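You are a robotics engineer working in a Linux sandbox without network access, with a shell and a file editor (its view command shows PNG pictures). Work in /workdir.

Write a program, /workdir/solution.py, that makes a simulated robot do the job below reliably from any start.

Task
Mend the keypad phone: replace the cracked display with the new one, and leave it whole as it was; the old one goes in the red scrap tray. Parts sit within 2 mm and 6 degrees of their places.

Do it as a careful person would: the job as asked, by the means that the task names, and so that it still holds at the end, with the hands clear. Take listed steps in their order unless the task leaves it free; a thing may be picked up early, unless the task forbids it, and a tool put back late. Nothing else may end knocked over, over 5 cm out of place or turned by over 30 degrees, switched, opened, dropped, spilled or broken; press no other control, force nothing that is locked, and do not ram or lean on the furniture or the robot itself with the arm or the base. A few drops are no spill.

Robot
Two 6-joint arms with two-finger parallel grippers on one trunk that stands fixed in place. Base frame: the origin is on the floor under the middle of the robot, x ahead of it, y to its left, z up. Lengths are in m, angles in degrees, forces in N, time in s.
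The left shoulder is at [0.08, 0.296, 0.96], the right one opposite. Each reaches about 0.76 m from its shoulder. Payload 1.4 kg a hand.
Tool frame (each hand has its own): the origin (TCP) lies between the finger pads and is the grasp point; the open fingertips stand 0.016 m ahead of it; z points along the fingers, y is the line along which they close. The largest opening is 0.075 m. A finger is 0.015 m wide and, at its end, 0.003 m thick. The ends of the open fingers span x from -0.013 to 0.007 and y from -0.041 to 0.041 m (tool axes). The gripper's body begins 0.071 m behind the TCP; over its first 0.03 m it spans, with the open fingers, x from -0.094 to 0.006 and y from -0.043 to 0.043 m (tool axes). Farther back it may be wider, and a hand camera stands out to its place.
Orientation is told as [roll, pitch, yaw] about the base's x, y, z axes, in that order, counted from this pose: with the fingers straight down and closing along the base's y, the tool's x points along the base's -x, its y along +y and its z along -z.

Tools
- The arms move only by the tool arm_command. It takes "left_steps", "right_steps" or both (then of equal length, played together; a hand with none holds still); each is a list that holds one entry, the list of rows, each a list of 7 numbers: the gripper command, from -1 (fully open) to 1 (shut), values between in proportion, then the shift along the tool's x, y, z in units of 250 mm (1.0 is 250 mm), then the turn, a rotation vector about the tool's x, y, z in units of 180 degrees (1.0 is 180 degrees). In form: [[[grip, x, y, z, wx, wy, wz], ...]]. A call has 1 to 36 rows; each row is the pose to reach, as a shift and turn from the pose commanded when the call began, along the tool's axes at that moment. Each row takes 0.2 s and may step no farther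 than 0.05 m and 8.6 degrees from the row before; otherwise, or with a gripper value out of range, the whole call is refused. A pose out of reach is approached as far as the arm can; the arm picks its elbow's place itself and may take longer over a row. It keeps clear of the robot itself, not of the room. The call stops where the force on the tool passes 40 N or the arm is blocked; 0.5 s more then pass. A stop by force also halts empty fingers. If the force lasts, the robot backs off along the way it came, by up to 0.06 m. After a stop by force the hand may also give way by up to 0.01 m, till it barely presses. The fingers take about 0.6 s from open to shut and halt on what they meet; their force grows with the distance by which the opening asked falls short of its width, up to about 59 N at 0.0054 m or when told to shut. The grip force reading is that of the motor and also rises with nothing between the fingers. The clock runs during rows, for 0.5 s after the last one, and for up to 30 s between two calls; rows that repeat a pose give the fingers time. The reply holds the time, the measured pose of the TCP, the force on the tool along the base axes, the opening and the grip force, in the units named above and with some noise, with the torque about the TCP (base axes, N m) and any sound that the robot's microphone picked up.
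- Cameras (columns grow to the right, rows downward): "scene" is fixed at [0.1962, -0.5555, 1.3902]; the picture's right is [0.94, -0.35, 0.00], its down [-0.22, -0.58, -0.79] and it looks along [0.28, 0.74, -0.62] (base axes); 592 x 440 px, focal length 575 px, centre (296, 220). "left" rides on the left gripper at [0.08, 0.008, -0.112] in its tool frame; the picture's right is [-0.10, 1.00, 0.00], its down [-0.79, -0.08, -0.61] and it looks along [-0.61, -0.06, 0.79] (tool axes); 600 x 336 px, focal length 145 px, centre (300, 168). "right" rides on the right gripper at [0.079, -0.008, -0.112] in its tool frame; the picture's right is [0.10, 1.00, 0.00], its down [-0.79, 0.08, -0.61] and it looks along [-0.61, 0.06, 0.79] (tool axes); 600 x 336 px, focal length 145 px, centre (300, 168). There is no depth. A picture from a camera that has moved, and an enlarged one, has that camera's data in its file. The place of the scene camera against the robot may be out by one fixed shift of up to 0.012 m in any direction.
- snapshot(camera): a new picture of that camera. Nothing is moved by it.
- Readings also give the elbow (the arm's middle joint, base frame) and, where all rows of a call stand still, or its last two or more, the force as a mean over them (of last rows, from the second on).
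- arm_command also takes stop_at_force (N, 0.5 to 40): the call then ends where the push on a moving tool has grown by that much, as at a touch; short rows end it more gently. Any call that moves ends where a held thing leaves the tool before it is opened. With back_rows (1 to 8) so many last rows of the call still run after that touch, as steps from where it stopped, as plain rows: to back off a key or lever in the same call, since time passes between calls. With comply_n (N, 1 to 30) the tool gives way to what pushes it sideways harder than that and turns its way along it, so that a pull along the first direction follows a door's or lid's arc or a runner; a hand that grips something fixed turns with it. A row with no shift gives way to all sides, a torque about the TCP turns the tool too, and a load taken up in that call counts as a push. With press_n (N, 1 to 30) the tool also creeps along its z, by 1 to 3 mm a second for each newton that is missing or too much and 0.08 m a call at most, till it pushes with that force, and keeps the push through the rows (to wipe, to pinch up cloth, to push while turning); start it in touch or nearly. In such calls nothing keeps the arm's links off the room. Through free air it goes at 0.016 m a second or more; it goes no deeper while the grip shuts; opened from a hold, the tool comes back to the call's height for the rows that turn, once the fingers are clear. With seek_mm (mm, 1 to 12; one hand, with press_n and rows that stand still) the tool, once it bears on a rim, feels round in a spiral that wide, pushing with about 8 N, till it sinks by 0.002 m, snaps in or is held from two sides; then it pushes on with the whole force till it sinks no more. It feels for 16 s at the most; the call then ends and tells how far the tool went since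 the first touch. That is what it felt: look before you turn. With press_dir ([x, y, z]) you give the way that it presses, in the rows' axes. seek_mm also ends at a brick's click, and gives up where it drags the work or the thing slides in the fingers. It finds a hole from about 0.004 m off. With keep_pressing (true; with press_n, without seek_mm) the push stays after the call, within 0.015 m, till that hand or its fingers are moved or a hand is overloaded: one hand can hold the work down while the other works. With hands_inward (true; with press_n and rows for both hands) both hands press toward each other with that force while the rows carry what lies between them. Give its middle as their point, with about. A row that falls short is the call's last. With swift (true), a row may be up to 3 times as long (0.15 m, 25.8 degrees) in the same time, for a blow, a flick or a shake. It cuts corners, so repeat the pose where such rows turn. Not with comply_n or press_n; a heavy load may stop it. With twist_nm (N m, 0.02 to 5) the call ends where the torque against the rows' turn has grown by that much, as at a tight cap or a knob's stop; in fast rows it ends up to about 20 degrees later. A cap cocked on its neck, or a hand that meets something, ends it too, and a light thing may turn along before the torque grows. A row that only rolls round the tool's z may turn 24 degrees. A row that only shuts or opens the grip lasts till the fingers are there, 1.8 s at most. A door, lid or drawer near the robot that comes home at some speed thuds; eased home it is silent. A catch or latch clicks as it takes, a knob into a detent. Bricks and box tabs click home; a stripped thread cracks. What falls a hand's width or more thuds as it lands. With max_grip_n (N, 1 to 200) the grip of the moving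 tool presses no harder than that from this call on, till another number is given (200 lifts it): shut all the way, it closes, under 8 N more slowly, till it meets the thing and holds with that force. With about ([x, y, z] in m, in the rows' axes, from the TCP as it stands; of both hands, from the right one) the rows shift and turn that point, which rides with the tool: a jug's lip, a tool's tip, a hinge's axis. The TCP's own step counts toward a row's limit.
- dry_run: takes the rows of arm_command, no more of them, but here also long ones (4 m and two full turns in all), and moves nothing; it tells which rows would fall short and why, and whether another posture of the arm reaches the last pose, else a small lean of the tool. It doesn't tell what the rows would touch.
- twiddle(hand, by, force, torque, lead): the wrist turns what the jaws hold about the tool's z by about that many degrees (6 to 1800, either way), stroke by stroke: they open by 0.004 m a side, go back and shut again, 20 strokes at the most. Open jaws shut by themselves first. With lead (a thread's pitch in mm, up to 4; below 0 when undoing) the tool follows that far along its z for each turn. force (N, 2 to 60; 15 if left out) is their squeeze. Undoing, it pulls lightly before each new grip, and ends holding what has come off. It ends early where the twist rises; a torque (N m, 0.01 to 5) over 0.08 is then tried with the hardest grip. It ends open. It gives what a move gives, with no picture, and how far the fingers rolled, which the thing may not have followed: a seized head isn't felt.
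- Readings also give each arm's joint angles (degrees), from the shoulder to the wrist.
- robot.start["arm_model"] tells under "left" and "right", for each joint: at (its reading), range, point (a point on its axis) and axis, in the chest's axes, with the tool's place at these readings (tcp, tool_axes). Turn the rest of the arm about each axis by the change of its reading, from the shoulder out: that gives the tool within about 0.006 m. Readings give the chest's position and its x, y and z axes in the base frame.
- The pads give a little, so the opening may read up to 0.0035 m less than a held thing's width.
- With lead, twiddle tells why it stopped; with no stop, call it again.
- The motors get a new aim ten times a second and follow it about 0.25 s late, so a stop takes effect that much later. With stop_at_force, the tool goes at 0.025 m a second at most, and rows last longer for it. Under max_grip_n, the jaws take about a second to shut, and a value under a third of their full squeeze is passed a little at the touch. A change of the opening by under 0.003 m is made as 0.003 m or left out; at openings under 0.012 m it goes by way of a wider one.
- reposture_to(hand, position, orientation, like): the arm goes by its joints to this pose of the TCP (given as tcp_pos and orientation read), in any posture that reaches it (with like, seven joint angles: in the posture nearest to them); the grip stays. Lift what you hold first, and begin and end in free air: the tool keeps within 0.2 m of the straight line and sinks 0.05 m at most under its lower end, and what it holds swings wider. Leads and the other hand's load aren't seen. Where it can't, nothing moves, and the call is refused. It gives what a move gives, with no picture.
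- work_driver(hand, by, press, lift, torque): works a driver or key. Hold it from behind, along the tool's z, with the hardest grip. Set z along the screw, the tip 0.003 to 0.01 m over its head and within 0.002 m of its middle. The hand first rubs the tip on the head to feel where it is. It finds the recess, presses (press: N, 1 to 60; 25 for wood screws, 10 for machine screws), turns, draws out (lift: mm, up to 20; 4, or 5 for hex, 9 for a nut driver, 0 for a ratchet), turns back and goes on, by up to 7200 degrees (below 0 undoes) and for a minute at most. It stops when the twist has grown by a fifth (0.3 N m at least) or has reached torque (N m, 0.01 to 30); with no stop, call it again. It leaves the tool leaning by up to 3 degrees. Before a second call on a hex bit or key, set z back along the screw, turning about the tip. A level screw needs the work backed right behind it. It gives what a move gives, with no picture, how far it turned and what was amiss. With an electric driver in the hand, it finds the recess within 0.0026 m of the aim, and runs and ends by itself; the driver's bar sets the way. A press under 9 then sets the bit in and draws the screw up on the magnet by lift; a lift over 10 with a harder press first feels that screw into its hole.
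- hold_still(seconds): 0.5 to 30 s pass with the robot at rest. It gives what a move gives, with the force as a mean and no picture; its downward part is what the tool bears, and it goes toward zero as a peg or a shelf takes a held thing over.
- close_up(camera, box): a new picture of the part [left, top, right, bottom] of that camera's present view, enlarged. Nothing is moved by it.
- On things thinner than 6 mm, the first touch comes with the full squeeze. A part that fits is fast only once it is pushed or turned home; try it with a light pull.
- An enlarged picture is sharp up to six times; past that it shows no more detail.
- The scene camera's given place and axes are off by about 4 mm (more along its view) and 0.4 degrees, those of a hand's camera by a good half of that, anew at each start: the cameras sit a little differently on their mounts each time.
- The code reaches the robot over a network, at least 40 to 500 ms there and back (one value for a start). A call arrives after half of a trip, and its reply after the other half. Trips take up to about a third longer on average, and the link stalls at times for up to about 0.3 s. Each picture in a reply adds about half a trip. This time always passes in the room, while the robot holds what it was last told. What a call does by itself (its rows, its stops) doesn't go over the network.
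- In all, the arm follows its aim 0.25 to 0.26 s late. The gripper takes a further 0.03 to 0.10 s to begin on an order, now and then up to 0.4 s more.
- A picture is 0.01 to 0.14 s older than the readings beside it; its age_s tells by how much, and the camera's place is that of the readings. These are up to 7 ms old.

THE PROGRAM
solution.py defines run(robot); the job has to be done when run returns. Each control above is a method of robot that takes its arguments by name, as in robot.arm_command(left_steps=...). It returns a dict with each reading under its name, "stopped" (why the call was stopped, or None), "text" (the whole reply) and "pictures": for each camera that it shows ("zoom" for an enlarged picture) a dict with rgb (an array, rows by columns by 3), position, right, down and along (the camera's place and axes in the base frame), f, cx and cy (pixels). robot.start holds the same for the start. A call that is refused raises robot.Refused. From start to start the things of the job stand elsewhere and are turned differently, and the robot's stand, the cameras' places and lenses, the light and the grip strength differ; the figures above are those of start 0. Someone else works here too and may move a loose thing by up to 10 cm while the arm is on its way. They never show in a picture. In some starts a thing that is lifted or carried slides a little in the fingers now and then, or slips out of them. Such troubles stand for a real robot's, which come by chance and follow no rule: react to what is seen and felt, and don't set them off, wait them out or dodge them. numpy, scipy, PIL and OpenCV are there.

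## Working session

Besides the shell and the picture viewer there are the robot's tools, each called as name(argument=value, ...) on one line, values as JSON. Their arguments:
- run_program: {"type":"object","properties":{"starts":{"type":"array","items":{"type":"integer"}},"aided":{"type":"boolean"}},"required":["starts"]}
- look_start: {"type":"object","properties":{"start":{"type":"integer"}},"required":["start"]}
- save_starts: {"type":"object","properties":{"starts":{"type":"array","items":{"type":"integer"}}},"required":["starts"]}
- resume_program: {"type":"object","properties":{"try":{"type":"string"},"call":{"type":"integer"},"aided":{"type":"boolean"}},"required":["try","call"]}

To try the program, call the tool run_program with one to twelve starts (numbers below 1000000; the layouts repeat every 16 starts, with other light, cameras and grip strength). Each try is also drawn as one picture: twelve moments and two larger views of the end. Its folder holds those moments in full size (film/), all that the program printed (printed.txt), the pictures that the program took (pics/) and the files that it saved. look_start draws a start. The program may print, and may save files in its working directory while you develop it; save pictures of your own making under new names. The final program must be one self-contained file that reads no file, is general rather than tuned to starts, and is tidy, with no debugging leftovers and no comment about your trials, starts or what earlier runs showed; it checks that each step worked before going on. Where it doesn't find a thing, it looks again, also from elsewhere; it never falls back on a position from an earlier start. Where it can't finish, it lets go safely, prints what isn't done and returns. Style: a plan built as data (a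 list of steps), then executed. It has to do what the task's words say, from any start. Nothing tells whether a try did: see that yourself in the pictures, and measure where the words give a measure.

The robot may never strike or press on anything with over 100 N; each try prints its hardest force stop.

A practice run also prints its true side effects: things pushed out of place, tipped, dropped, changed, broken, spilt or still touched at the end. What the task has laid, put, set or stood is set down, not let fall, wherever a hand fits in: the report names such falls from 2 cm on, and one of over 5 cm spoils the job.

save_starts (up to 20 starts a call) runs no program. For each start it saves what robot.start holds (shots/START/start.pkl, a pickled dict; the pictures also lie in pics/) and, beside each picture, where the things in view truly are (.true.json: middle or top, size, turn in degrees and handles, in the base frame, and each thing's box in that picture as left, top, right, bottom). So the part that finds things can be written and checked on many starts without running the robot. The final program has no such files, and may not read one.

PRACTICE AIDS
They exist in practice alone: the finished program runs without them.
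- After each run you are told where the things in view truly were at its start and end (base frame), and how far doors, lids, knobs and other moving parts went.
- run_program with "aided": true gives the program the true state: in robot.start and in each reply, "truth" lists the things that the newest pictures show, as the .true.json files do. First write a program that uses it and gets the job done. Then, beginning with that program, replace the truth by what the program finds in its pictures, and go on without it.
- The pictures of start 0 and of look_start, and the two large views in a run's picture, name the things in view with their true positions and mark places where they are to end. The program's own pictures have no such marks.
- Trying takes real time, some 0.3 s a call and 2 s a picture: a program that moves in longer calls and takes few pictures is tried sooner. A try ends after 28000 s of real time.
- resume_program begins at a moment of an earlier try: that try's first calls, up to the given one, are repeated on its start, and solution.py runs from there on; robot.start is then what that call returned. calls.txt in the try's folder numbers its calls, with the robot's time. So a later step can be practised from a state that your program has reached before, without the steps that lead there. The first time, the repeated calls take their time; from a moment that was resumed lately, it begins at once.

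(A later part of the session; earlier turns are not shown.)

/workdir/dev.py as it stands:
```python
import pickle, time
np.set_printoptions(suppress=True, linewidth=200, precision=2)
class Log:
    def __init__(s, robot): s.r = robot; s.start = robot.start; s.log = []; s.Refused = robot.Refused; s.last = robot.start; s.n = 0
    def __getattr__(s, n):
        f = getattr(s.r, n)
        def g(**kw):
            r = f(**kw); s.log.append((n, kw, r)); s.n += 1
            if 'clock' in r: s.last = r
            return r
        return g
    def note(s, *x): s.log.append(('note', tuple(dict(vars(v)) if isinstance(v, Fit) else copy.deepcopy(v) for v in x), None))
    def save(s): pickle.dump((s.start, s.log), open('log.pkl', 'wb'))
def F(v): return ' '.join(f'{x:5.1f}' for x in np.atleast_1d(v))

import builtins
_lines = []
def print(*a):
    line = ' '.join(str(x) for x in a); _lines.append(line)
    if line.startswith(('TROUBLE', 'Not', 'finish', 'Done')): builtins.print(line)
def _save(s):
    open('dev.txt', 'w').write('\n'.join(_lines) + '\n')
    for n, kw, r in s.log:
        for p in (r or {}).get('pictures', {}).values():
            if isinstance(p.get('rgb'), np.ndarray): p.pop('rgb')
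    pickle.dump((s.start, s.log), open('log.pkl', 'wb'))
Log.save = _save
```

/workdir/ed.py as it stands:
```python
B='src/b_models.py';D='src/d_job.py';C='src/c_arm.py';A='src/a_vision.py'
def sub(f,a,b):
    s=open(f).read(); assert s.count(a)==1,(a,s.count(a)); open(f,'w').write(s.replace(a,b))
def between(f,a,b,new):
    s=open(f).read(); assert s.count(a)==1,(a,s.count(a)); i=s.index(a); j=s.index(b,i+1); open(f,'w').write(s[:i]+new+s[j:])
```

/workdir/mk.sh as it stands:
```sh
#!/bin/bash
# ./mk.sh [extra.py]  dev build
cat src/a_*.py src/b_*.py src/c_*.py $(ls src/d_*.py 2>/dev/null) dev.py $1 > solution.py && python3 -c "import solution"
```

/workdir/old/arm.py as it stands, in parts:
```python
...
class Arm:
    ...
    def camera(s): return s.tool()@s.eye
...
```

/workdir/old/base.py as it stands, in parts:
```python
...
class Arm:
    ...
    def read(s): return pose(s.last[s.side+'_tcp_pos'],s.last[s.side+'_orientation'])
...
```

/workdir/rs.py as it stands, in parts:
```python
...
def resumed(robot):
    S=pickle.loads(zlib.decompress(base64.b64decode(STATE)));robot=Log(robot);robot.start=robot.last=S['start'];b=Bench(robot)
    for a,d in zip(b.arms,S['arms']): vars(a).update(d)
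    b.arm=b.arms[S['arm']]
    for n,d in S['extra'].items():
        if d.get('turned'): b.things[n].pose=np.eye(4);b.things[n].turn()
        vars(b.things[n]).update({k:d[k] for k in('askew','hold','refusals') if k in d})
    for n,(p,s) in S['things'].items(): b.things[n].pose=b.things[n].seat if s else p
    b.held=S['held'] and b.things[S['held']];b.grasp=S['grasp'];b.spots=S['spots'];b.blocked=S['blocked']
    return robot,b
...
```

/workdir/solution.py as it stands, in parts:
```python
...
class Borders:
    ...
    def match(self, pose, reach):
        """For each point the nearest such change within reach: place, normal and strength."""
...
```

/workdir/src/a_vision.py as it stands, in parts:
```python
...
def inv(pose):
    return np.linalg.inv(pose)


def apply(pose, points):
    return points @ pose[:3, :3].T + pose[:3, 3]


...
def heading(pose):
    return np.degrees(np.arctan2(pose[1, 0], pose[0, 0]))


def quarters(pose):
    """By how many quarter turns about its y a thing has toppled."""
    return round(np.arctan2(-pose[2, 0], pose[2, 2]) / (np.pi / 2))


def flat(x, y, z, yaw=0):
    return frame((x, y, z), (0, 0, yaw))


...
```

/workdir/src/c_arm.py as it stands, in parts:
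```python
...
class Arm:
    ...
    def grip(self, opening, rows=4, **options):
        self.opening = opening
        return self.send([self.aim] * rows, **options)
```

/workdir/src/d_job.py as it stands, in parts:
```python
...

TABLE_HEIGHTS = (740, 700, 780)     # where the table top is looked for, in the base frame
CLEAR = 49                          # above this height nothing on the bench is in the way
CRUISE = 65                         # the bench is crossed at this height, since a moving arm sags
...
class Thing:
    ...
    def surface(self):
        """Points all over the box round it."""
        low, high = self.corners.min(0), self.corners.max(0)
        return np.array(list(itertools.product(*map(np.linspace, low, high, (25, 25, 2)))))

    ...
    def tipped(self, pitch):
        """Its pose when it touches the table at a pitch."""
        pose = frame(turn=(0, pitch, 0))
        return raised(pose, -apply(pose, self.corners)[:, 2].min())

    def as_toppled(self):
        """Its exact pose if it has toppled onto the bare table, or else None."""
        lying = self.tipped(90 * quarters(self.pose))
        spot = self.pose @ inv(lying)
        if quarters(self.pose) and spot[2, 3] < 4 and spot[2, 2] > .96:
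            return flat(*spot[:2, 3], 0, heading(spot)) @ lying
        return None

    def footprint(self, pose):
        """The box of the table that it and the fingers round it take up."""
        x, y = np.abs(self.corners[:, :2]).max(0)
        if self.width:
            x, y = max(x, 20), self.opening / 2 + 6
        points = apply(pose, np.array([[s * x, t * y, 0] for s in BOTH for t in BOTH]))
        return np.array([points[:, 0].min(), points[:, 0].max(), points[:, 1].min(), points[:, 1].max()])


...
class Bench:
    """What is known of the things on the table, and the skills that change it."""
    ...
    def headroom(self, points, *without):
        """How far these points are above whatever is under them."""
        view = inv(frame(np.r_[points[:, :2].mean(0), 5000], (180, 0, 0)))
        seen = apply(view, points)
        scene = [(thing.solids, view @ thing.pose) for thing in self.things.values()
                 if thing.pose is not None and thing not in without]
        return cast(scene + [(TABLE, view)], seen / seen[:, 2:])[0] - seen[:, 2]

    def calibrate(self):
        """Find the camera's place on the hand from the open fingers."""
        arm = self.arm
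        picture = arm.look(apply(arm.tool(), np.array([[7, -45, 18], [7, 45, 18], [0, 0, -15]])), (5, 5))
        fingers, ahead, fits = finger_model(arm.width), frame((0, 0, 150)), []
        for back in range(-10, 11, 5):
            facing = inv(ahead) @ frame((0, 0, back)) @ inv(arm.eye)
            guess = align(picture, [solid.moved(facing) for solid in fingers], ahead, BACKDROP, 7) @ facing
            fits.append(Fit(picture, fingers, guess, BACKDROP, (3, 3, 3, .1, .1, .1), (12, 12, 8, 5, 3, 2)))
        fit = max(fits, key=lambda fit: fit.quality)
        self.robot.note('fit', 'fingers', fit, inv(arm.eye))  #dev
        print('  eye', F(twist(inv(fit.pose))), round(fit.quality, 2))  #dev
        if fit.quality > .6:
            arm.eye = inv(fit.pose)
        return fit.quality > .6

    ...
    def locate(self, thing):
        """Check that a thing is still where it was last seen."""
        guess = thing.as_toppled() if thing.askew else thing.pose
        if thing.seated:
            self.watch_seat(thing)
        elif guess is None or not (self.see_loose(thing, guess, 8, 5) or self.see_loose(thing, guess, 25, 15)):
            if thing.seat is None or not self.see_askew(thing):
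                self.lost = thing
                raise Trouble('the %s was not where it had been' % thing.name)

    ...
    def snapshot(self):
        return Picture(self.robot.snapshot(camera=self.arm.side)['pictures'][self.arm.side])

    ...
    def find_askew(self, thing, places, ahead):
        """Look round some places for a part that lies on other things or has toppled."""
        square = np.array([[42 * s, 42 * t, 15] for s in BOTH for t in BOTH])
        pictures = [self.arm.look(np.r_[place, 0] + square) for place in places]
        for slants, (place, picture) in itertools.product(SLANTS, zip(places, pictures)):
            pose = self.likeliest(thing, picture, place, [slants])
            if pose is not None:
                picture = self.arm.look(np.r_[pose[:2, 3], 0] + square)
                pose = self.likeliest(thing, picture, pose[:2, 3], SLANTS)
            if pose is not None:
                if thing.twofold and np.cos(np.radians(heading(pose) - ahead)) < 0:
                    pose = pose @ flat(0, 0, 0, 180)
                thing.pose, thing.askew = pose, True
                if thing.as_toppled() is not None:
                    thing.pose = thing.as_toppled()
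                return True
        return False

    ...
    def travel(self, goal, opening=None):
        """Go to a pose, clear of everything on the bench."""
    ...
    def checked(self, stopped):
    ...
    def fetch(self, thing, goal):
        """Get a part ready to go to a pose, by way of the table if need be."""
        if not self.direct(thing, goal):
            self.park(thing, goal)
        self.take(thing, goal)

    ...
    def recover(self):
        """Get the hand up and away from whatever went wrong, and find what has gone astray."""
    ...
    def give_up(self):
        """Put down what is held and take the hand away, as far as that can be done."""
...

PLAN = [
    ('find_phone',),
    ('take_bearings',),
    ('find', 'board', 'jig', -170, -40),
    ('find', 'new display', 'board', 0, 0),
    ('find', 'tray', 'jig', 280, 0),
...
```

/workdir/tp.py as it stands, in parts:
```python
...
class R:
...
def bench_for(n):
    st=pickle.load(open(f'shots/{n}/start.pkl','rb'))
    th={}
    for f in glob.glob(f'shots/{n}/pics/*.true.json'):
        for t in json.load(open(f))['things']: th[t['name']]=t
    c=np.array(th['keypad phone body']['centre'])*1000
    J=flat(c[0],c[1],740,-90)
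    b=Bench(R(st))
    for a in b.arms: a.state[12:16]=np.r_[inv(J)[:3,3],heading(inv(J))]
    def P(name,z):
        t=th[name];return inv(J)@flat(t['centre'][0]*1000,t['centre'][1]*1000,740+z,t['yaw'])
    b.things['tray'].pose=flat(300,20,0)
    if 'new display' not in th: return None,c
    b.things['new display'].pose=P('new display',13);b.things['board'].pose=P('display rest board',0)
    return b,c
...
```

resume_program(try="052_start128", call=367)

```text
start 128: the program ran to its end; ended at 1019 s after 215 calls; force stops 0; side effects: none; picture: runs/061_start128/film.png
truly, at the start (base frame, m): new display middle [0.478, 0.289, 0.755], turned -99.0 degrees; keypad middle [0.5, 0.11, 0.775], turned -90.0 degrees; keypad phone body middle [0.5, 0.135, 0.766], turned -90.0 degrees; blue front cover middle [0.5, 0.135, 0.774], turned -90.0 degrees; yellow guard middle [0.5, 0.188, 0.773], turned -90.0 degrees; yellow guard middle [0.5, 0.082, 0.773], turned -90.0 degrees; cracked display middle [0.5, 0.159, 0.771], turned -90.0 degrees; red scrap tray inside top [0.52, -0.165, 0.744], turned -90.0 degrees; display rest board middle [0.478, 0.289, 0.746], turned -103.0 degrees; red scrap tray middle [0.52, -0.165, 0.751], turned -90.0 degrees; phone repair leaflet middle [0.696, 0.065, 0.873], turned -90.0 degrees
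truly, at the end (base frame, m): new display middle [0.5, 0.159, 0.771], turned -90.0 degrees; keypad middle [0.5, 0.11, 0.775], turned -90.0 degrees; keypad phone body middle [0.5, 0.135, 0.766], turned -90.0 degrees; steel retainer middle [0.5, 0.155, 0.772], turned -90.0 degrees; blue front cover middle [0.5, 0.135, 0.774], turned -90.0 degrees; yellow guard middle [0.465, 0.419, 0.747], turned -46.0 degrees; yellow guard middle [0.365, -0.009, 0.747], turned -90.0 degrees; cracked display middle [0.521, -0.165, 0.746], turned -90.0 degrees; red scrap tray inside top [0.52, -0.165, 0.744], turned -90.0 degrees; display rest board middle [0.478, 0.289, 0.746], turned -103.0 degrees; aluminium plunger middle [0.396, -0.543, 0.781], turned -90.0 degrees; cartridge board middle [0.48, -0.515, 0.749], turned -90.0 degrees; red scrap tray middle [0.52, -0.165, 0.751], turned -90.0 degrees; phone repair leaflet middle [0.696, 0.065, 0.873], turned -90.0 degrees
TROUBLE harness the bottom guard is out of reach
TROUBLE harness the top guard was not where it had been
```

```bash
cd /workdir && cat runs/061_start128/dev.txt | grep -v "strewn\|   try\|   at \|askew\|held\|pull\|sighting\|not seen" | head -90
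```

```text
TOPPLE top guard -300 -60 -60 1 0
  carry top guard left   0.0   0.0 180.0   0.0
   grip  57.3  -0.5  -1.8  -1.4  -0.4  -0.1   0.0
  found top guard -301.9 -52.8   4.5  48.3  80.3 -48.3 True
  spot top guard left -280.0 -40.0   0.0   0.0   0.0  45.0 106.0
  carry top guard left -68.9  -0.0 166.3 105.0
   grip  57.5  -0.1  -0.4  -0.2   0.0   0.1  -0.3
   down 0   0.4   1.4  -0.2   0.5  -0.5  -0.1  -3.8  -0.6   6.7
  found top guard -282.8 -33.3  -0.9  -1.0 -12.3  43.8 True
TOPPLE bottom guard 150 -60 -45 -1 77
  carry bottom guard left   0.0  15.0   0.0  15.4
   grip  57.4  -0.5  -1.6  -0.5  -0.3   0.1  -0.0
  found bottom guard 149.2 -66.7   4.5 -37.0 -84.4 -37.0 True
  spot bottom guard left 140.0 -130.0   0.0   0.0   0.0  45.0  98.3
  carry bottom guard left   0.0  90.0   0.0   2.3
   grip  57.4  -0.9  -0.1   0.2  -0.4   0.3  -0.0
   down 0  -0.3  -0.4   1.8  -0.3   0.2  -0.0  -3.4   2.6   6.6
  found bottom guard 140.2 -129.3   4.5  34.5 -85.1  34.5 True
  spot bottom guard right 140.0 -130.0   0.0   0.0   0.0   0.0  93.0
  carry bottom guard right  90.0   0.0 155.9  93.0
   grip  57.5   1.1   0.1   0.8  -0.1   0.1  -0.2
   down 0   0.4  -0.9  -4.3  -0.1  -0.2   0.2  -1.5  -2.9   5.9
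  found bottom guard 140.4 -134.7  -1.5  -1.8  18.9   0.5 True
TOPPLE bottom guard 130 -110 10 -1 208
TROUBLE harness the bottom guard is out of reach
TOPPLE top guard -270 -120 80 -1 208
  carry top guard left   0.0  10.0   0.0  13.7
TROUBLE harness the top guard was not where it had been
```

```bash
cd /workdir && cat > e1.py <<'EOF'
from ed import *
between(D, "    def as_toppled(self):", "    def footprint(", "")
sub(D, '''    def calibrate(self):''', '''    def at_rest(self, thing):
        """The exact pose of a part that seems to lie on the bare table, or else None."""
        lying = thing.tipped(90 * quarters(thing.pose))
        spot = thing.pose @ inv(lying)
        rest = flat(*spot[:2, 3], 0, heading(spot)) @ lying
        seen, resting = apply(thing.pose, thing.surface()), apply(rest, thing.surface())
        near = np.abs(seen - resting)[:, 2].max() < 6
        return rest if near and self.headroom(resting, thing).min() > -.5 else None

    def calibrate(self):''')
sub(D, "guess = thing.as_toppled() if thing.askew", "guess = self.at_rest(thing) if thing.askew")
sub(D, '''                if thing.as_toppled() is not None:
                    thing.pose = thing.as_toppled()
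''', '''                if self.at_rest(thing) is not None:
                    thing.pose = self.at_rest(thing)
''')
EOF
python3 e1.py; ./mk.sh; cat > x12.py <<'EOF'
def truth_of(robot, name):
    r = robot.snapshot(camera='scene')
    t = [x for x in r.get('truth', []) if x['name'] == name]
    return t[0] if t else None
def run(robot):
    robot, b = resumed(robot)
    thing = b.things['new display']
    try:
        b.fetch(thing, thing.seat)
        for x, y, yaw in [(-85, 5, 0), (-60, -20, 10), (-40, 0, 0), (-100, -30, 20), (-70, 10, -10), (-20, -30, 0), (-130, -20, 0), (10, 10, 0)]:
            print('DROP', x, y, yaw, robot.n)
            try:
                b.travel(flat(x, y, CRUISE, yaw) @ inv(b.grasp))
                b.arm.grip(60, rows=3); b.arm.grip(0, rows=4)
            except Trouble as t: print('TROUBLE', t)
            t = truth_of(robot, thing.name)
            if t: print('TRUTH', F([(.135 - t['centre'][1]) * 1000, (t['centre'][0] - .5) * 1000, t['centre'][2] * 1000 - 740, t['yaw'] + 90, t['tilt']]))
            try: b.checked(None)
            except Trouble: pass
            for attempt in range(6):
                try:
                    b.recover()
                    b.fetch(thing, thing.seat)
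                    break
                except (Trouble, robot.Refused) as t: print('TROUBLE', robot.n, t)
            else: break
    finally: robot.save()
EOF
python3 rs.py 052_start128 232 x12.py
```

```text
replayed 232
```

resume_program(try="052_start128", call=232, aided=true)

```text
start 128: the program ran to its end; ended at 2132 s after 834 calls; force stops 0; side effects: kp display is still touched; picture: runs/062_start128/film.png
truly, at the start (base frame, m): new display middle [0.478, 0.289, 0.755], turned -99.0 degrees; keypad middle [0.5, 0.11, 0.775], turned -90.0 degrees; keypad phone body middle [0.5, 0.135, 0.766], turned -90.0 degrees; blue front cover middle [0.5, 0.135, 0.774], turned -90.0 degrees; yellow guard middle [0.5, 0.188, 0.773], turned -90.0 degrees; yellow guard middle [0.5, 0.082, 0.773], turned -90.0 degrees; cracked display middle [0.5, 0.159, 0.771], turned -90.0 degrees; red scrap tray inside top [0.52, -0.165, 0.744], turned -90.0 degrees; display rest board middle [0.478, 0.289, 0.746], turned -103.0 degrees; red scrap tray middle [0.52, -0.165, 0.751], turned -90.0 degrees; phone repair leaflet middle [0.696, 0.065, 0.873], turned -90.0 degrees
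truly, at the end (base frame, m): new display middle [0.512, 0.122, 0.81], turned -98.0 degrees; keypad middle [0.389, 0.284, 0.745], turned -90.0 degrees; keypad phone body middle [0.5, 0.135, 0.766], turned -90.0 degrees; steel retainer middle [0.381, 0.348, 0.743], turned -90.0 degrees; blue front cover middle [0.398, 0.134, 0.744], turned -90.0 degrees; yellow guard middle [0.48, 0.373, 0.747], turned -91.0 degrees; yellow guard middle [0.375, 0.236, 0.747], turned -86.0 degrees; cracked display middle [0.521, -0.165, 0.746], turned -90.0 degrees; red scrap tray inside top [0.52, -0.165, 0.744], turned -90.0 degrees; phone repair leaflet middle [0.696, 0.065, 0.873], turned -90.0 degrees; display rest board middle [0.479, 0.291, 0.746], turned -105.0 degrees; aluminium plunger middle [0.396, -0.491, 0.781], turned -90.0 degrees; aluminium plunger middle [0.396, -0.543, 0.781], turned -90.0 degrees; aluminium plunger middle [0.452, -0.491, 0.781], turned -90.0 degrees; red scrap tray middle [0.52, -0.165, 0.751], turned -90.0 degrees; aluminium plunger middle [0.452, -0.543, 0.781], turned -90.0 degrees
TROUBLE 280 the fingers missed the new display
```

```bash
cd /workdir && cat runs/062_start128/dev.txt | grep -v "strewn\|   try\|   at \|askew\|held\|pull\|sighting\|not seen\|down\|trip" | head -120
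```

```text
  carry new display left   0.0   0.0 180.0   3.0
   grip  32.3  -0.4  -1.0  -1.0  -0.4  -0.1  -0.0
DROP -85 5 0 24
TRUTH -119.0   4.0   7.0 189.0 180.0
  found new display -117.6   3.2  10.8 178.2  13.5   0.9 True
  sides {False: np.float64(0.0), True: np.float64(6.000975690331941)}
  spot new display left 110.0 -100.0   0.0   0.0   0.0 -45.0  66.5
  carry new display left   0.0 180.0   0.0   0.0
   grip  32.1   0.3  -0.1   0.2   0.1  -0.1   0.1
  found new display 108.8 -102.6   5.0 -68.4 -166.5  -0.0 True
  carry new display left  -0.0 -150.0  -0.0  60.0
   grip  32.3   0.7   0.4   0.4   0.2  -0.3   0.2
  spot new display left 140.0 -10.0   0.0   0.0   0.0  45.0  32.3
  found new display 142.9  -8.1   0.0   0.0   0.0  45.1 True
  sides {False: np.float64(23.163509304234385), True: np.float64(27.464319399117183)}
  carry new display left   0.0 -20.0   0.0  23.2
   grip  32.1  -0.6  -0.9  -0.2   0.1   0.0   0.2
DROP -60 -20 10 235
  found new display -94.1 -71.9   5.0 149.8  99.8  -0.0 True
  sides {False: np.float64(6.999999950030542), True: np.float64(87.99999995014332)}
  spot new display left 110.0 -100.0   0.0   0.0   0.0 -45.0  72.2
  carry new display left -180.0  -0.0   0.0   7.0
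   grip  32.1  -0.4   0.8   2.2   0.2   0.2  -0.3
TROUBLE 280 the fingers missed the new display
  sides {False: np.float64(5.0), True: np.float64(87.99999995014332)}
  spot new display left 110.0 -100.0   0.0   0.0   0.0 -45.0  70.2
  carry new display left -179.8  -0.0  -7.9   5.0
   grip  32.3  -0.7  -1.1  -0.8  -0.3   0.2   0.0
  found new display 104.5 -100.5   5.0 -67.6 -166.8  -0.0 True
  carry new display left  -0.0 -150.0  -0.0  60.0
   grip  32.3  -0.4  -0.5  -0.5  -0.2   0.2  -0.1
  spot new display left 140.0 -10.0   0.0   0.0   0.0  45.0  32.3
  found new display 141.5  -8.8   0.0   0.0   0.0  45.0 True
  sides {False: np.float64(22.973261152837637), True: np.float64(27.511076149006932)}
  carry new display left   0.0 -20.0   0.0  23.0
   grip  32.1   1.4  -0.1  -0.4   0.1  -0.1  -0.0
DROP -40 0 0 386
TRUTH -39.0  -3.0  34.0  -4.0   6.0
  found new display -38.9  -3.0  29.6  -2.7   5.8  -3.9 True
  sides {False: np.float64(5.0), True: np.float64(11.064276202269646)}
  carry new display left  -7.9   0.0 179.8   5.0
   grip  32.3  -1.2  -2.1  -1.2  -0.4   1.0  -0.0
DROP -100 -30 20 433
TRUTH -98.0 -31.0  10.0  24.0   5.0
  found new display -98.4 -31.0   6.9  -2.0  -5.9  23.4 True
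  sides {False: np.float64(0.0), True: np.float64(0.0)}
  carry new display left   0.0   0.0   0.0   1.6
   grip  32.1  -0.9   0.0   0.5  -0.4   0.4   0.5
DROP -70 10 -10 473
TRUTH -94.0  44.0   8.0 150.0 162.0
  found new display -94.1  42.7   6.3 167.5 -45.3  26.2 True
  sides {False: np.float64(10.911230451812742), True: np.float64(86.81431017691466)}
  spot new display left 110.0 -100.0   0.0   0.0   0.0 -45.0  77.6
  carry new display left -179.8  -0.0  -7.9  10.9
   grip  32.1  -0.2   2.2   0.1  -0.2  -0.1  -0.3
  found new display 105.0 -100.8   5.0 -68.2 -166.6  -0.0 True
  carry new display left  -0.0 -150.0  -0.0  60.0
   grip  32.3  -1.2  -0.2  -0.4  -0.0   0.5  -0.3
  spot new display left 140.0 -10.0   0.0   0.0   0.0  45.0  32.3
  found new display 139.2 -10.7   0.0   0.0   0.0  46.0 True
  sides {False: np.float64(22.306371740052942), True: np.float64(27.469834620391833)}
  carry new display left   0.0 -20.0   0.0  22.3
   grip  32.1  -0.8  -0.5   0.2  -0.1   0.1   0.0
DROP -20 -30 0 615
TRUTH  -8.0 -88.0  10.0 -87.0 180.0
  found new display  -9.1 -90.5  22.2 127.2 -115.9 -22.9 True
  sides {False: np.float64(0.0), True: np.float64(0.0)}
  spot new display left 110.0 -100.0   0.0   0.0   0.0 -45.0  63.6
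  carry new display left  -0.0 -180.0  -0.0   0.0
   grip  32.1  -0.9  -1.3  -0.3  -1.1   0.3   0.2
  found new display 109.4 -101.9   5.0 -69.3 -166.1  -0.0 True
  carry new display left  -0.0 -150.0  -0.0  60.0
   grip  32.3  -0.8  -1.0  -0.2  -0.2   0.2   0.1
  spot new display left 140.0 -10.0   0.0   0.0   0.0  45.0  32.3
  found new display 142.2  -7.3   0.0   0.0   0.0  44.6 True
  sides {False: np.float64(23.51520305079449), True: np.float64(27.72326318239063)}
  carry new display left   0.0 -20.0   0.0  23.5
   grip  32.1  -1.4   0.1  -0.8  -0.1   0.2   0.1
DROP -130 -20 0 737
TRUTH -129.0 -16.0  13.0  10.0  15.0
  found new display -129.7 -17.0  10.3   3.1  14.9   9.1 True
  sides {False: np.float64(0.0), True: np.float64(0.0)}
  carry new display left   0.0   0.0 180.0   0.0
   grip  32.1   0.1  -0.2   0.1  -0.3  -0.0  -0.4
DROP 10 10 0 778
TRUTH  13.0  11.0  34.0  -8.0   3.0
  found new display  13.2  12.1  29.0   3.0   1.0  -7.9 True
  sides {False: np.float64(5.0), True: np.float64(13.774297259951217)}
  carry new display left  -7.9   0.0 179.8   5.0
   grip  32.3   0.0  -1.9  -0.0  -0.2  -0.1  -0.2
```

```bash
cd /workdir && ls runs | tail -3 && cp -r src old/src_ctx9b; grep -n "    def \|^class \|^def \|# ----" src/d_job.py | awk -F'[:(]' '{printf "%s:%s; ", $1, $2}' | sed 's/    def //g'; echo; awk 'length>110 && !/#dev/ {print FILENAME": "FNR": "length}' src/*.py
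```

```text
060_start128
061_start128
062_start128
1:# ---------------------------------------------------------------- the workbench; 14:class Thing; 23:__init__; 35:shape; 41:turn; 48:turn_over; 55:seated; 58:surface; 63:touches; 67:tipped; 72:footprint; 81:def make_things; 101:def overlap; 105:class Bench; 108:__init__; 120:    # ---- looking; 122:scene; 132:seated; 135:assembly; 138:headroom; 146:at_rest; 155:calibrate; 171:see_jig; 187:state; 190:see_loose; 212:see_held; 234:inspect_held; 242:watch_seat; 245:watch_jig; 253:is_home; 263:see_askew; 292:locate; 302:gaze_at; 317:snapshot; 320:take_bearings; 331:find_in; 345:find_askew; 363:likeliest; 376:is_twin; 381:search; 398:map_table; 417:    # ---- planning; 419:grasps; 438:strain; 456:crowding; 463:grasps_at; 470:easiest; 478:ways_to_carry; 483:choose_sides; 494:direct; 500:handiest; 502:    cost; 509:place_in_tray; 512:in_tray; 516:is_free; 527:spot_for; 556:    # ---- moving; 558:above; 563:travel; 573:checked; 582:come_down; 608:rest; 615:use; 624:pick; 659:let_go; 666:set_down; 689:offer; 710:insert; 740:take; 750:park; 755:fetch; 761:stand_up; 771:flip; 789:rescue; 805:recover; 818:    # ---- the steps of the plan; 820:find_phone; 838:find; 843:make_room; 854:take_off; 859:scrap; 870:put_on; 884:check; 890:finish; 893:give_up; 927:def run; 
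src/d_job.py: 65: 111
src/d_job.py: 199: 111
src/d_job.py: 224: 111
src/d_job.py: 297: 111
src/d_job.py: 391: 112
src/d_job.py: 467: 112
src/d_job.py: 510: 113
src/d_job.py: 772: 114
```

```bash
cd /workdir && cat > t3.py <<'EOF'
import glob,collections,numpy as np
D=collections.defaultdict(list);body=0
for f in sorted(glob.glob('runs/0[3-5]*/dev.txt')):
    step=None
    for l in open(f):
        if not l.startswith(' '): 
            if not l.startswith('TROUBLE'): step=' '.join(l.split()[:3])
        if 'BODY' in l: print(f,step,l.strip())
        if l.startswith('   pull') and step.startswith('take_off'):
            p=l.split();D[''.join(c for c in step if not c.isdigit())].append((float(p[1]),int(p[2])))
for k,v in D.items():
    v=np.array(v);print(k,len(v),'force',np.percentile(v[:,0],[0,10,50,90]).round(1),'lift',np.percentile(v[:,1],[50,90,100]))
EOF
python3 t3.py; sed -n '/^class Bench/,/def scene/p;/    # ---- the steps/,$p' src/d_job.py | head -5
```

```text
runs/039_start102/dev.txt take_off cover 81 BODY? 0.7
class Bench:
    """What is known of the things on the table, and the skills that change it."""

    def __init__(self, robot):
        self.robot = robotTraceback (most recent call last):
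  File "/workdir/t3.py", line 9, in <module>
    if l.startswith('   pull') and step.startswith('take_off'):
                                   ^^^^^^^^^^^^^^^
AttributeError: 'NoneType' object has no attribute 'startswith'
```

```bash
cd /workdir && sed -i "s/step=None/step=''/" t3.py && python3 t3.py
```

```text
runs/039_start102/dev.txt take_off cover 81 BODY? 0.7
take_off top guard 57 force [-9.  -7.2 -4.4 -2.4] lift [21. 26. 31.]
take_off bottom guard 57 force [-7.5 -6.4 -4.4 -2.7] lift [21. 26. 26.]
take_off cover  57 force [-15.9 -10.6  -8.3  -6. ] lift [26. 36. 56.]
take_off keypad  54 force [-2.9 -2.6 -1.6 -0.9] lift [21. 21. 26.]
take_off retainer  54 force [-11.5  -9.7  -6.4  -3.9] lift [26. 31. 36.]
```

```bash
cd /workdir && cat > refac.py <<'EOF'
import re
s=open('src/d_job.py').read()
head=s[:s.index('class Bench:')]
body=s[s.index('class Bench:'):s.index('PLAN = [')]
plan=s[s.index('PLAN = ['):s.index('def run(robot):')]
body=re.sub(r'    # ---- .*\n\n','',body)
parts=re.split(r'(?m)^(?=    def )',body)[1:]
M={re.match(r'    def (\w+)',p).group(1):p.rstrip()+'\n' for p in parts}
layers=[
('the workbench','Bench','','What is known of the things on the table, and how to move clear of them.',
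 '__init__ state seated assembly scene headroom at_rest is_twin in_tray is_free checked above travel rest'),
('looking','Lookout','(Bench)','Finds and measures things with the working hand\'s camera.',
 'snapshot gaze_at calibrate see_jig take_bearings see_loose see_askew see_held inspect_held watch_jig watch_seat is_home locate find_in find_askew likeliest search map_table'),
('planning','Planner','(Lookout)','Chooses arms, grasps and places. A way to hold a part is (cost, arm, tool in the part\'s frame).',
 'grasps strain crowding grasps_at ways_to_carry easiest direct handiest choose_sides place_in_tray spot_for'),
('handling','Handler','(Planner)','Picks parts up, puts them down and seats them, and recovers those that went astray.',
 'use come_down pick let_go set_down offer insert take park fetch stand_up flip rescue recover'),
('the job','Repair','(Handler)','The steps of the plan. Each may be repeated until it has worked.',
 'find_phone find make_room take_off scrap put_on check finish give_up')]
head=head.replace('# ---------------------------------------------------------------- the workbench\n','# ---------------------------------------------------------------- the parts\n')
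consts=head[head.index('TABLE_HEIGHTS'):head.index('class Thing')].rstrip()+'\n'
things=head[head.index('class Thing'):head.index('def overlap')]
overlap=head[head.index('def overlap'):]
out='# ---------------------------------------------------------------- the workbench\n\n'+consts+'\n\n'+things+overlap
used=set()
for k,(title,name,base,doc,names) in enumerate(layers):
    if k: out+='# ---------------------------------------------------------------- %s\n\n'%title
    out+='class %s%s:\n    """%s"""\n\n'%(name,base,doc)+'\n'.join(M[n] for n in names.split())+'\n\n';used|=set(names.split())
assert used==set(M),set(M)-used
out+=plan+'''def carry_out(repair, action, *names):
    """Do a step of the plan, recovering and trying again after trouble. Tells if it worked."""
    for attempt in range(ATTEMPTS):
        print(action, *names, repair.robot.n, repair.robot.last['clock'], round(time.process_time()))  #dev
        try:
            if attempt:
                repair.recover()
            getattr(repair, action)(*names)
            return True
        except (Trouble, repair.robot.Refused) as trouble:
            print('Trouble in %s: %s' % (wording(action, *names), trouble))
    return False


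def wording(action, *names):
    return ' '.join([action.replace('_', ' '), *names[:1]])


def run(robot):
    repair = Repair(robot)
    for number, step in enumerate(PLAN):
        if not carry_out(repair, *step):
            repair.give_up()
            print('Not done:', '; '.join(wording(*step) for step in PLAN[number:]))
            return
    print('Done: the phone is whole with the new display, and the cracked one is in the tray.')
'''
out=out.replace('PLAN = [','ATTEMPTS = 10\nPLAN = [')
open('src/d_job.py','w').write(out)
EOF
python3 refac.py && python3 - <<'EOF'
from ed import *
s=open('dev.py').read()
s=s.replace("    if line.startswith(('TROUBLE', 'Not', 'finish', 'Done')): builtins.print(line)","    if line.startswith(('TROUBLE', 'Trouble', 'Not', 'While')): builtins.print(line)")
s+='''_run = run
def run(robot):
    robot = Log(robot)
    try: _run(robot)
    finally: robot.save()
'''
open('dev.py','w').write(s)
sub('rs.py','b=Bench(robot)','b=Repair(robot)'); sub('tp.py','b=Bench(R(st))','b=Repair(R(st))')
EOF
cat > final.sh <<'EOF'
#!/bin/bash
# final build: sources without the dev lines
cat src/a_*.py src/b_*.py src/c_*.py src/d_*.py | grep -v '#dev$' | python3 -c "
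import sys,re
s=sys.stdin.read()
s=re.sub(r'\n{3,}(?=    )','\n\n',s); s=re.sub(r'\n{4,}','\n\n\n',s)
sys.stdout.write(s)" > solution.py && python3 -c "import solution" && wc -l solution.py
EOF
chmod +x final.sh; ./final.sh; python3 -m pyflakes solution.py 2>&1 | head; sed -n '/- the workbench/,/^class Lookout/p' solution.py
```

```text
python3.13: No module named pyflakes
# ---------------------------------------------------------------- the workbench

TABLE_HEIGHTS = (740, 700, 780)     # where the table top is looked for, in the base frame
CLEAR = 49                          # above this height nothing on the bench is in the way
CRUISE = 65                         # the bench is crossed at this height, since a moving arm sags
LOWEST = 30                         # the body of a hand stays this high above the table
BEHIND = 70                         # behind this line the leaflet stands and leans back
WIDE_REACH = (12, 12, 8, 8, 5, 3, 2, 2)     # pixels, for a fit from a poor guess
SLANTS = [[(0, 0, 10), (0, 0, 21), (0, 0, 32)],     # pitch, roll and height of a dropped part
          [(90, 0, 19), (0, 90, 19), (45, 0, 19), (0, 45, 19), (180, 0, 6), (180, 0, 28)]]
DETOUR = 20                         # the strain that is worth putting a part down on its way


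class Thing:
    """A thing on the bench. Its origin is in the middle of its underside.

    seat: its place in the phone; hold: how far above its underside the fingertips take it;
    rim: how far above the seat it meets the phone; snaps: whether it is a push fit;
    give: its width in the fingers as a share of its own; rests: the heights at which it may lie;
    twofold: whether it looks the same turned round; likeness: the poorest fit that counts as seeing it.
    """

    def __init__(self, name, solids, seat=None, width=0, hold=0, rim=0, squeeze=30,
                 snaps=False, give=1, rests=(0,), twofold=False, likeness=.6):
        self.name, self.hold, self.rim, self.squeeze = name, hold, rim, squeeze
        self.snaps, self.give, self.rests, self.twofold = snaps, give, rests, twofold
        self.likeness = likeness
        self.seat = self.pose = None if seat is None else frame(seat)
        self.shape(solids, width)
        self.askew = False          # whether it lies on other things, at whatever slant
        self.turned = False         # whether its axes are swapped
        self.refusals = 0           # how often it would not go into its seat
        self.shunned = []           # the ways to hold it that were blocked

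    def shape(self, solids, width):
        self.solids, self.corners, self.width = solids, corners(solids), width
        self.squeezed = [solid.moved(np.diag([1, self.give, 1, 1])) for solid in solids]
        self.opening = min(WIDE_OPEN, width + 18)
        self.height = self.corners[:, 2].max()

    def turn(self):
        """Swap its axes, so that the fingers take it by its other pair of sides."""
        quarter = flat(0, 0, 0, -90 if self.turned else 90)
        longer = np.ptp(self.corners[:, 0]) - np.ptp(self.corners[:, 1])
        self.shape([solid.moved(inv(quarter)) for solid in self.solids], self.width + longer)
        self.seat, self.pose, self.turned = self.seat @ quarter, self.pose @ quarter, not self.turned

    def turn_over(self):
        """Take its face for its underside from now on."""
        over = frame((0, 0, self.height), (0, 180, 0))
        self.shape([solid.moved(over) for solid in self.solids], self.width)
        self.pose = self.pose @ over

    @property
    def seated(self):
        return self.seat is not None and self.pose is self.seat

    def surface(self):
        """Points all over the box round it."""
        low, high = self.corners.min(0), self.corners.max(0)
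        return np.array(list(itertools.product(*map(np.linspace, low, high, (25, 25, 2)))))

    def touches(self, points, margin):
        points = apply(inv(self.pose), points)
        return ((points > self.corners.min(0) - margin) & (points < self.corners.max(0) + margin)).all(1).any()

    def tipped(self, pitch):
        """Its pose when it touches the table at a pitch."""
        pose = frame(turn=(0, pitch, 0))
        return raised(pose, -apply(pose, self.corners)[:, 2].min())

    def footprint(self, pose):
        """The box of the table that it and the fingers round it take up."""
        x, y = np.abs(self.corners[:, :2]).max(0)
        if self.width:
            x, y = max(x, 20), self.opening / 2 + 6
        points = apply(pose, np.array([[s * x, t * y, 0] for s in BOTH for t in BOTH]))
        return np.array([points[:, 0].min(), points[:, 0].max(), points[:, 1].min(), points[:, 1].max()])


def make_things():
    guard = dict(width=58, hold=4, rim=11.5, snaps=True, twofold=True, likeness=.77)
    display = dict(seat=(-24, 0, 29), width=33, rim=2, squeeze=20, twofold=True)
    things = [
        Thing('jig', jig_model(), (0, 0, 0)),
        Thing('body', body_model(), (0, 0, 20.6)),
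        Thing('cracked display', display_model(), hold=3.6, **display),
        Thing('new display', display_model(), hold=2.8, rests=(13, 0, 3), **display),
        Thing('retainer', retainer_model(), (-24, 0, 29), width=39, hold=2.8, rim=5, snaps=True),
        Thing('keypad', keypad_model(), (25, 0, 30.6), width=34, hold=5, rim=2, squeeze=10, give=.98),
        Thing('cover', cover_model(), (0, 0, 29), width=52, hold=3.2, rim=4, snaps=True),
        Thing('top guard', guard_model(), (-53, 0, 26.6), **guard),
        Thing('bottom guard', guard_model(), (53, 0, 26.6), **guard),
        Thing('tray', tray_model(), twofold=True),
        Thing('board', board_model(), twofold=True)]
    things = {thing.name: thing for thing in things}
    things['new display'].pose = None
    return things


def overlap(a, b, margin):
    return a[0] < b[1] + margin and b[0] < a[1] + margin and a[2] < b[3] + margin and b[2] < a[3] + margin


class Bench:
    """What is known of the things on the table, and how to move clear of them."""

    def __init__(self, robot):
        self.robot = robot
        self.arms = [Arm(robot, 'left'), Arm(robot, 'right')]
        self.things = make_things()
        self.held = None            # the thing in the working hand
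        self.grasp = None           # its pose in the tool frame
        self.lost = None            # a thing that is not where it was thought to be
        self.blocked = None         # the points round the jig that are not bare table
        self.spots = {}             # the place kept on the table for each part

    def seated(self):
        return [thing for thing in self.things.values() if thing.seated and thing is not self.held]

    def assembly(self, *things):
        return [solid.moved(thing.seat) for thing in things for solid in thing.solids]

    def scene(self, *without):
        """Everything else that the working camera may see."""
        arm, view = self.arm, self.arm.view()
        scene = [(TABLE, view @ frame((0, 0, -10))), (finger_model(arm.width), inv(arm.eye))]
        for thing in self.things.values():
            if thing.pose is not None and thing not in without:
                pose = inv(arm.eye) @ self.grasp if thing is self.held else view @ thing.pose
                scene.append((thing.solids, pose))
        return scene

    def headroom(self, points, *without):
        """How far these points are above whatever is under them."""
        view = inv(frame(np.r_[points[:, :2].mean(0), 5000], (180, 0, 0)))
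        seen = apply(view, points)
        scene = [(thing.solids, view @ thing.pose) for thing in self.things.values()
                 if thing.pose is not None and thing not in without]
        return cast(scene + [(TABLE, view)], seen / seen[:, 2:])[0] - seen[:, 2]

    def at_rest(self, thing):
        """The exact pose of a part that seems to lie on the bare table, or else None."""
        lying = thing.tipped(90 * quarters(thing.pose))
        spot = thing.pose @ inv(lying)
        rest = flat(*spot[:2, 3], 0, heading(spot)) @ lying
        seen, resting = apply(thing.pose, thing.surface()), apply(rest, thing.surface())
        near = np.abs(seen - resting)[:, 2].max() < 6
        return rest if near and self.headroom(resting, thing).min() > -.5 else None

    def is_twin(self, thing, pose):
        """Whether another part, which might be taken for this one, is known to be there."""
        return any(other is not thing and other.pose is not None and other.width and thing.width
                   and np.linalg.norm(gap(pose, other.pose)[:2]) < 12 for other in self.things.values())

    def in_tray(self, thing):
        inside = apply(inv(self.things['tray'].pose) @ thing.pose, thing.corners)
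        return thing is not self.held and (np.abs(inside) < (56, 46, 22)).all()

    def is_free(self, thing, spot, margin):
        """Whether there is room at a spot of the table for a part and the fingers."""
        taken = [other.footprint(other.pose) for other in self.things.values()
                 if other is not thing and other.pose is not None]
        taken += [self.things[name].footprint(kept) for name, kept in self.spots.items()
                  if name != thing.name]
        box = thing.footprint(spot)
        if any(overlap(box, other, margin) for other in taken):
            return False
        return ((self.blocked > box[::2]) & (self.blocked < box[1::2])).all(1).sum() < 12

    def checked(self, stopped):
        thing = self.held
        if thing is not None and self.arm.width < thing.width - 4.5:
            thing.pose, thing.askew = self.arm.tool() @ self.grasp, True
            self.held, self.lost = None, thing
            raise Trouble('the %s slipped out of the fingers' % thing.name)
        if stopped:
            raise Trouble('the arm was stopped')

    def above(self, pose):
        """This pose of the tool, raised if need be till the hand and its load are at cruising height."""
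        load = TIPS[:3, 3] if self.held is None else apply(self.grasp, self.held.corners)
        return raised(pose, max(0, CRUISE - apply(pose, np.vstack([HAND, load]))[:, 2].min()))

    def travel(self, goal, opening=None):
        """Go to a pose, clear of everything on the bench."""
        arm, here = self.arm, self.arm.tool()
        way = [self.above(here), self.above(goal), goal]
        for pose, last, pace in zip(way, [here] + way, (15, 30, 15)):
            if np.abs(gap(last, pose)).max() > 3:
                self.checked(arm.move(pose, pace))
            if opening is not None:
                arm.opening = opening

    def rest(self, arm):
        """Take an arm out of the way, to its own side."""
        if (arm.tool() @ TIPS)[2, 3] < CRUISE + 10:
            arm.move(raised(arm.tool(), 40))
        shoulder = arm.chain.points[0]
        arm.move(arm.base() @ hand_pose((270, shoulder[1] * 1.2, 930)))


# ---------------------------------------------------------------- looking

class Lookout(Bench):Traceback (most recent call last):
  File "<string>", line 1, in <module>
    import solution
  File "/workdir/solution.py", line 1028
    if self.held and not self.see_held(picture):
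    ^^
IndentationError: expected an indented block after 'if' statement on line 1027
```

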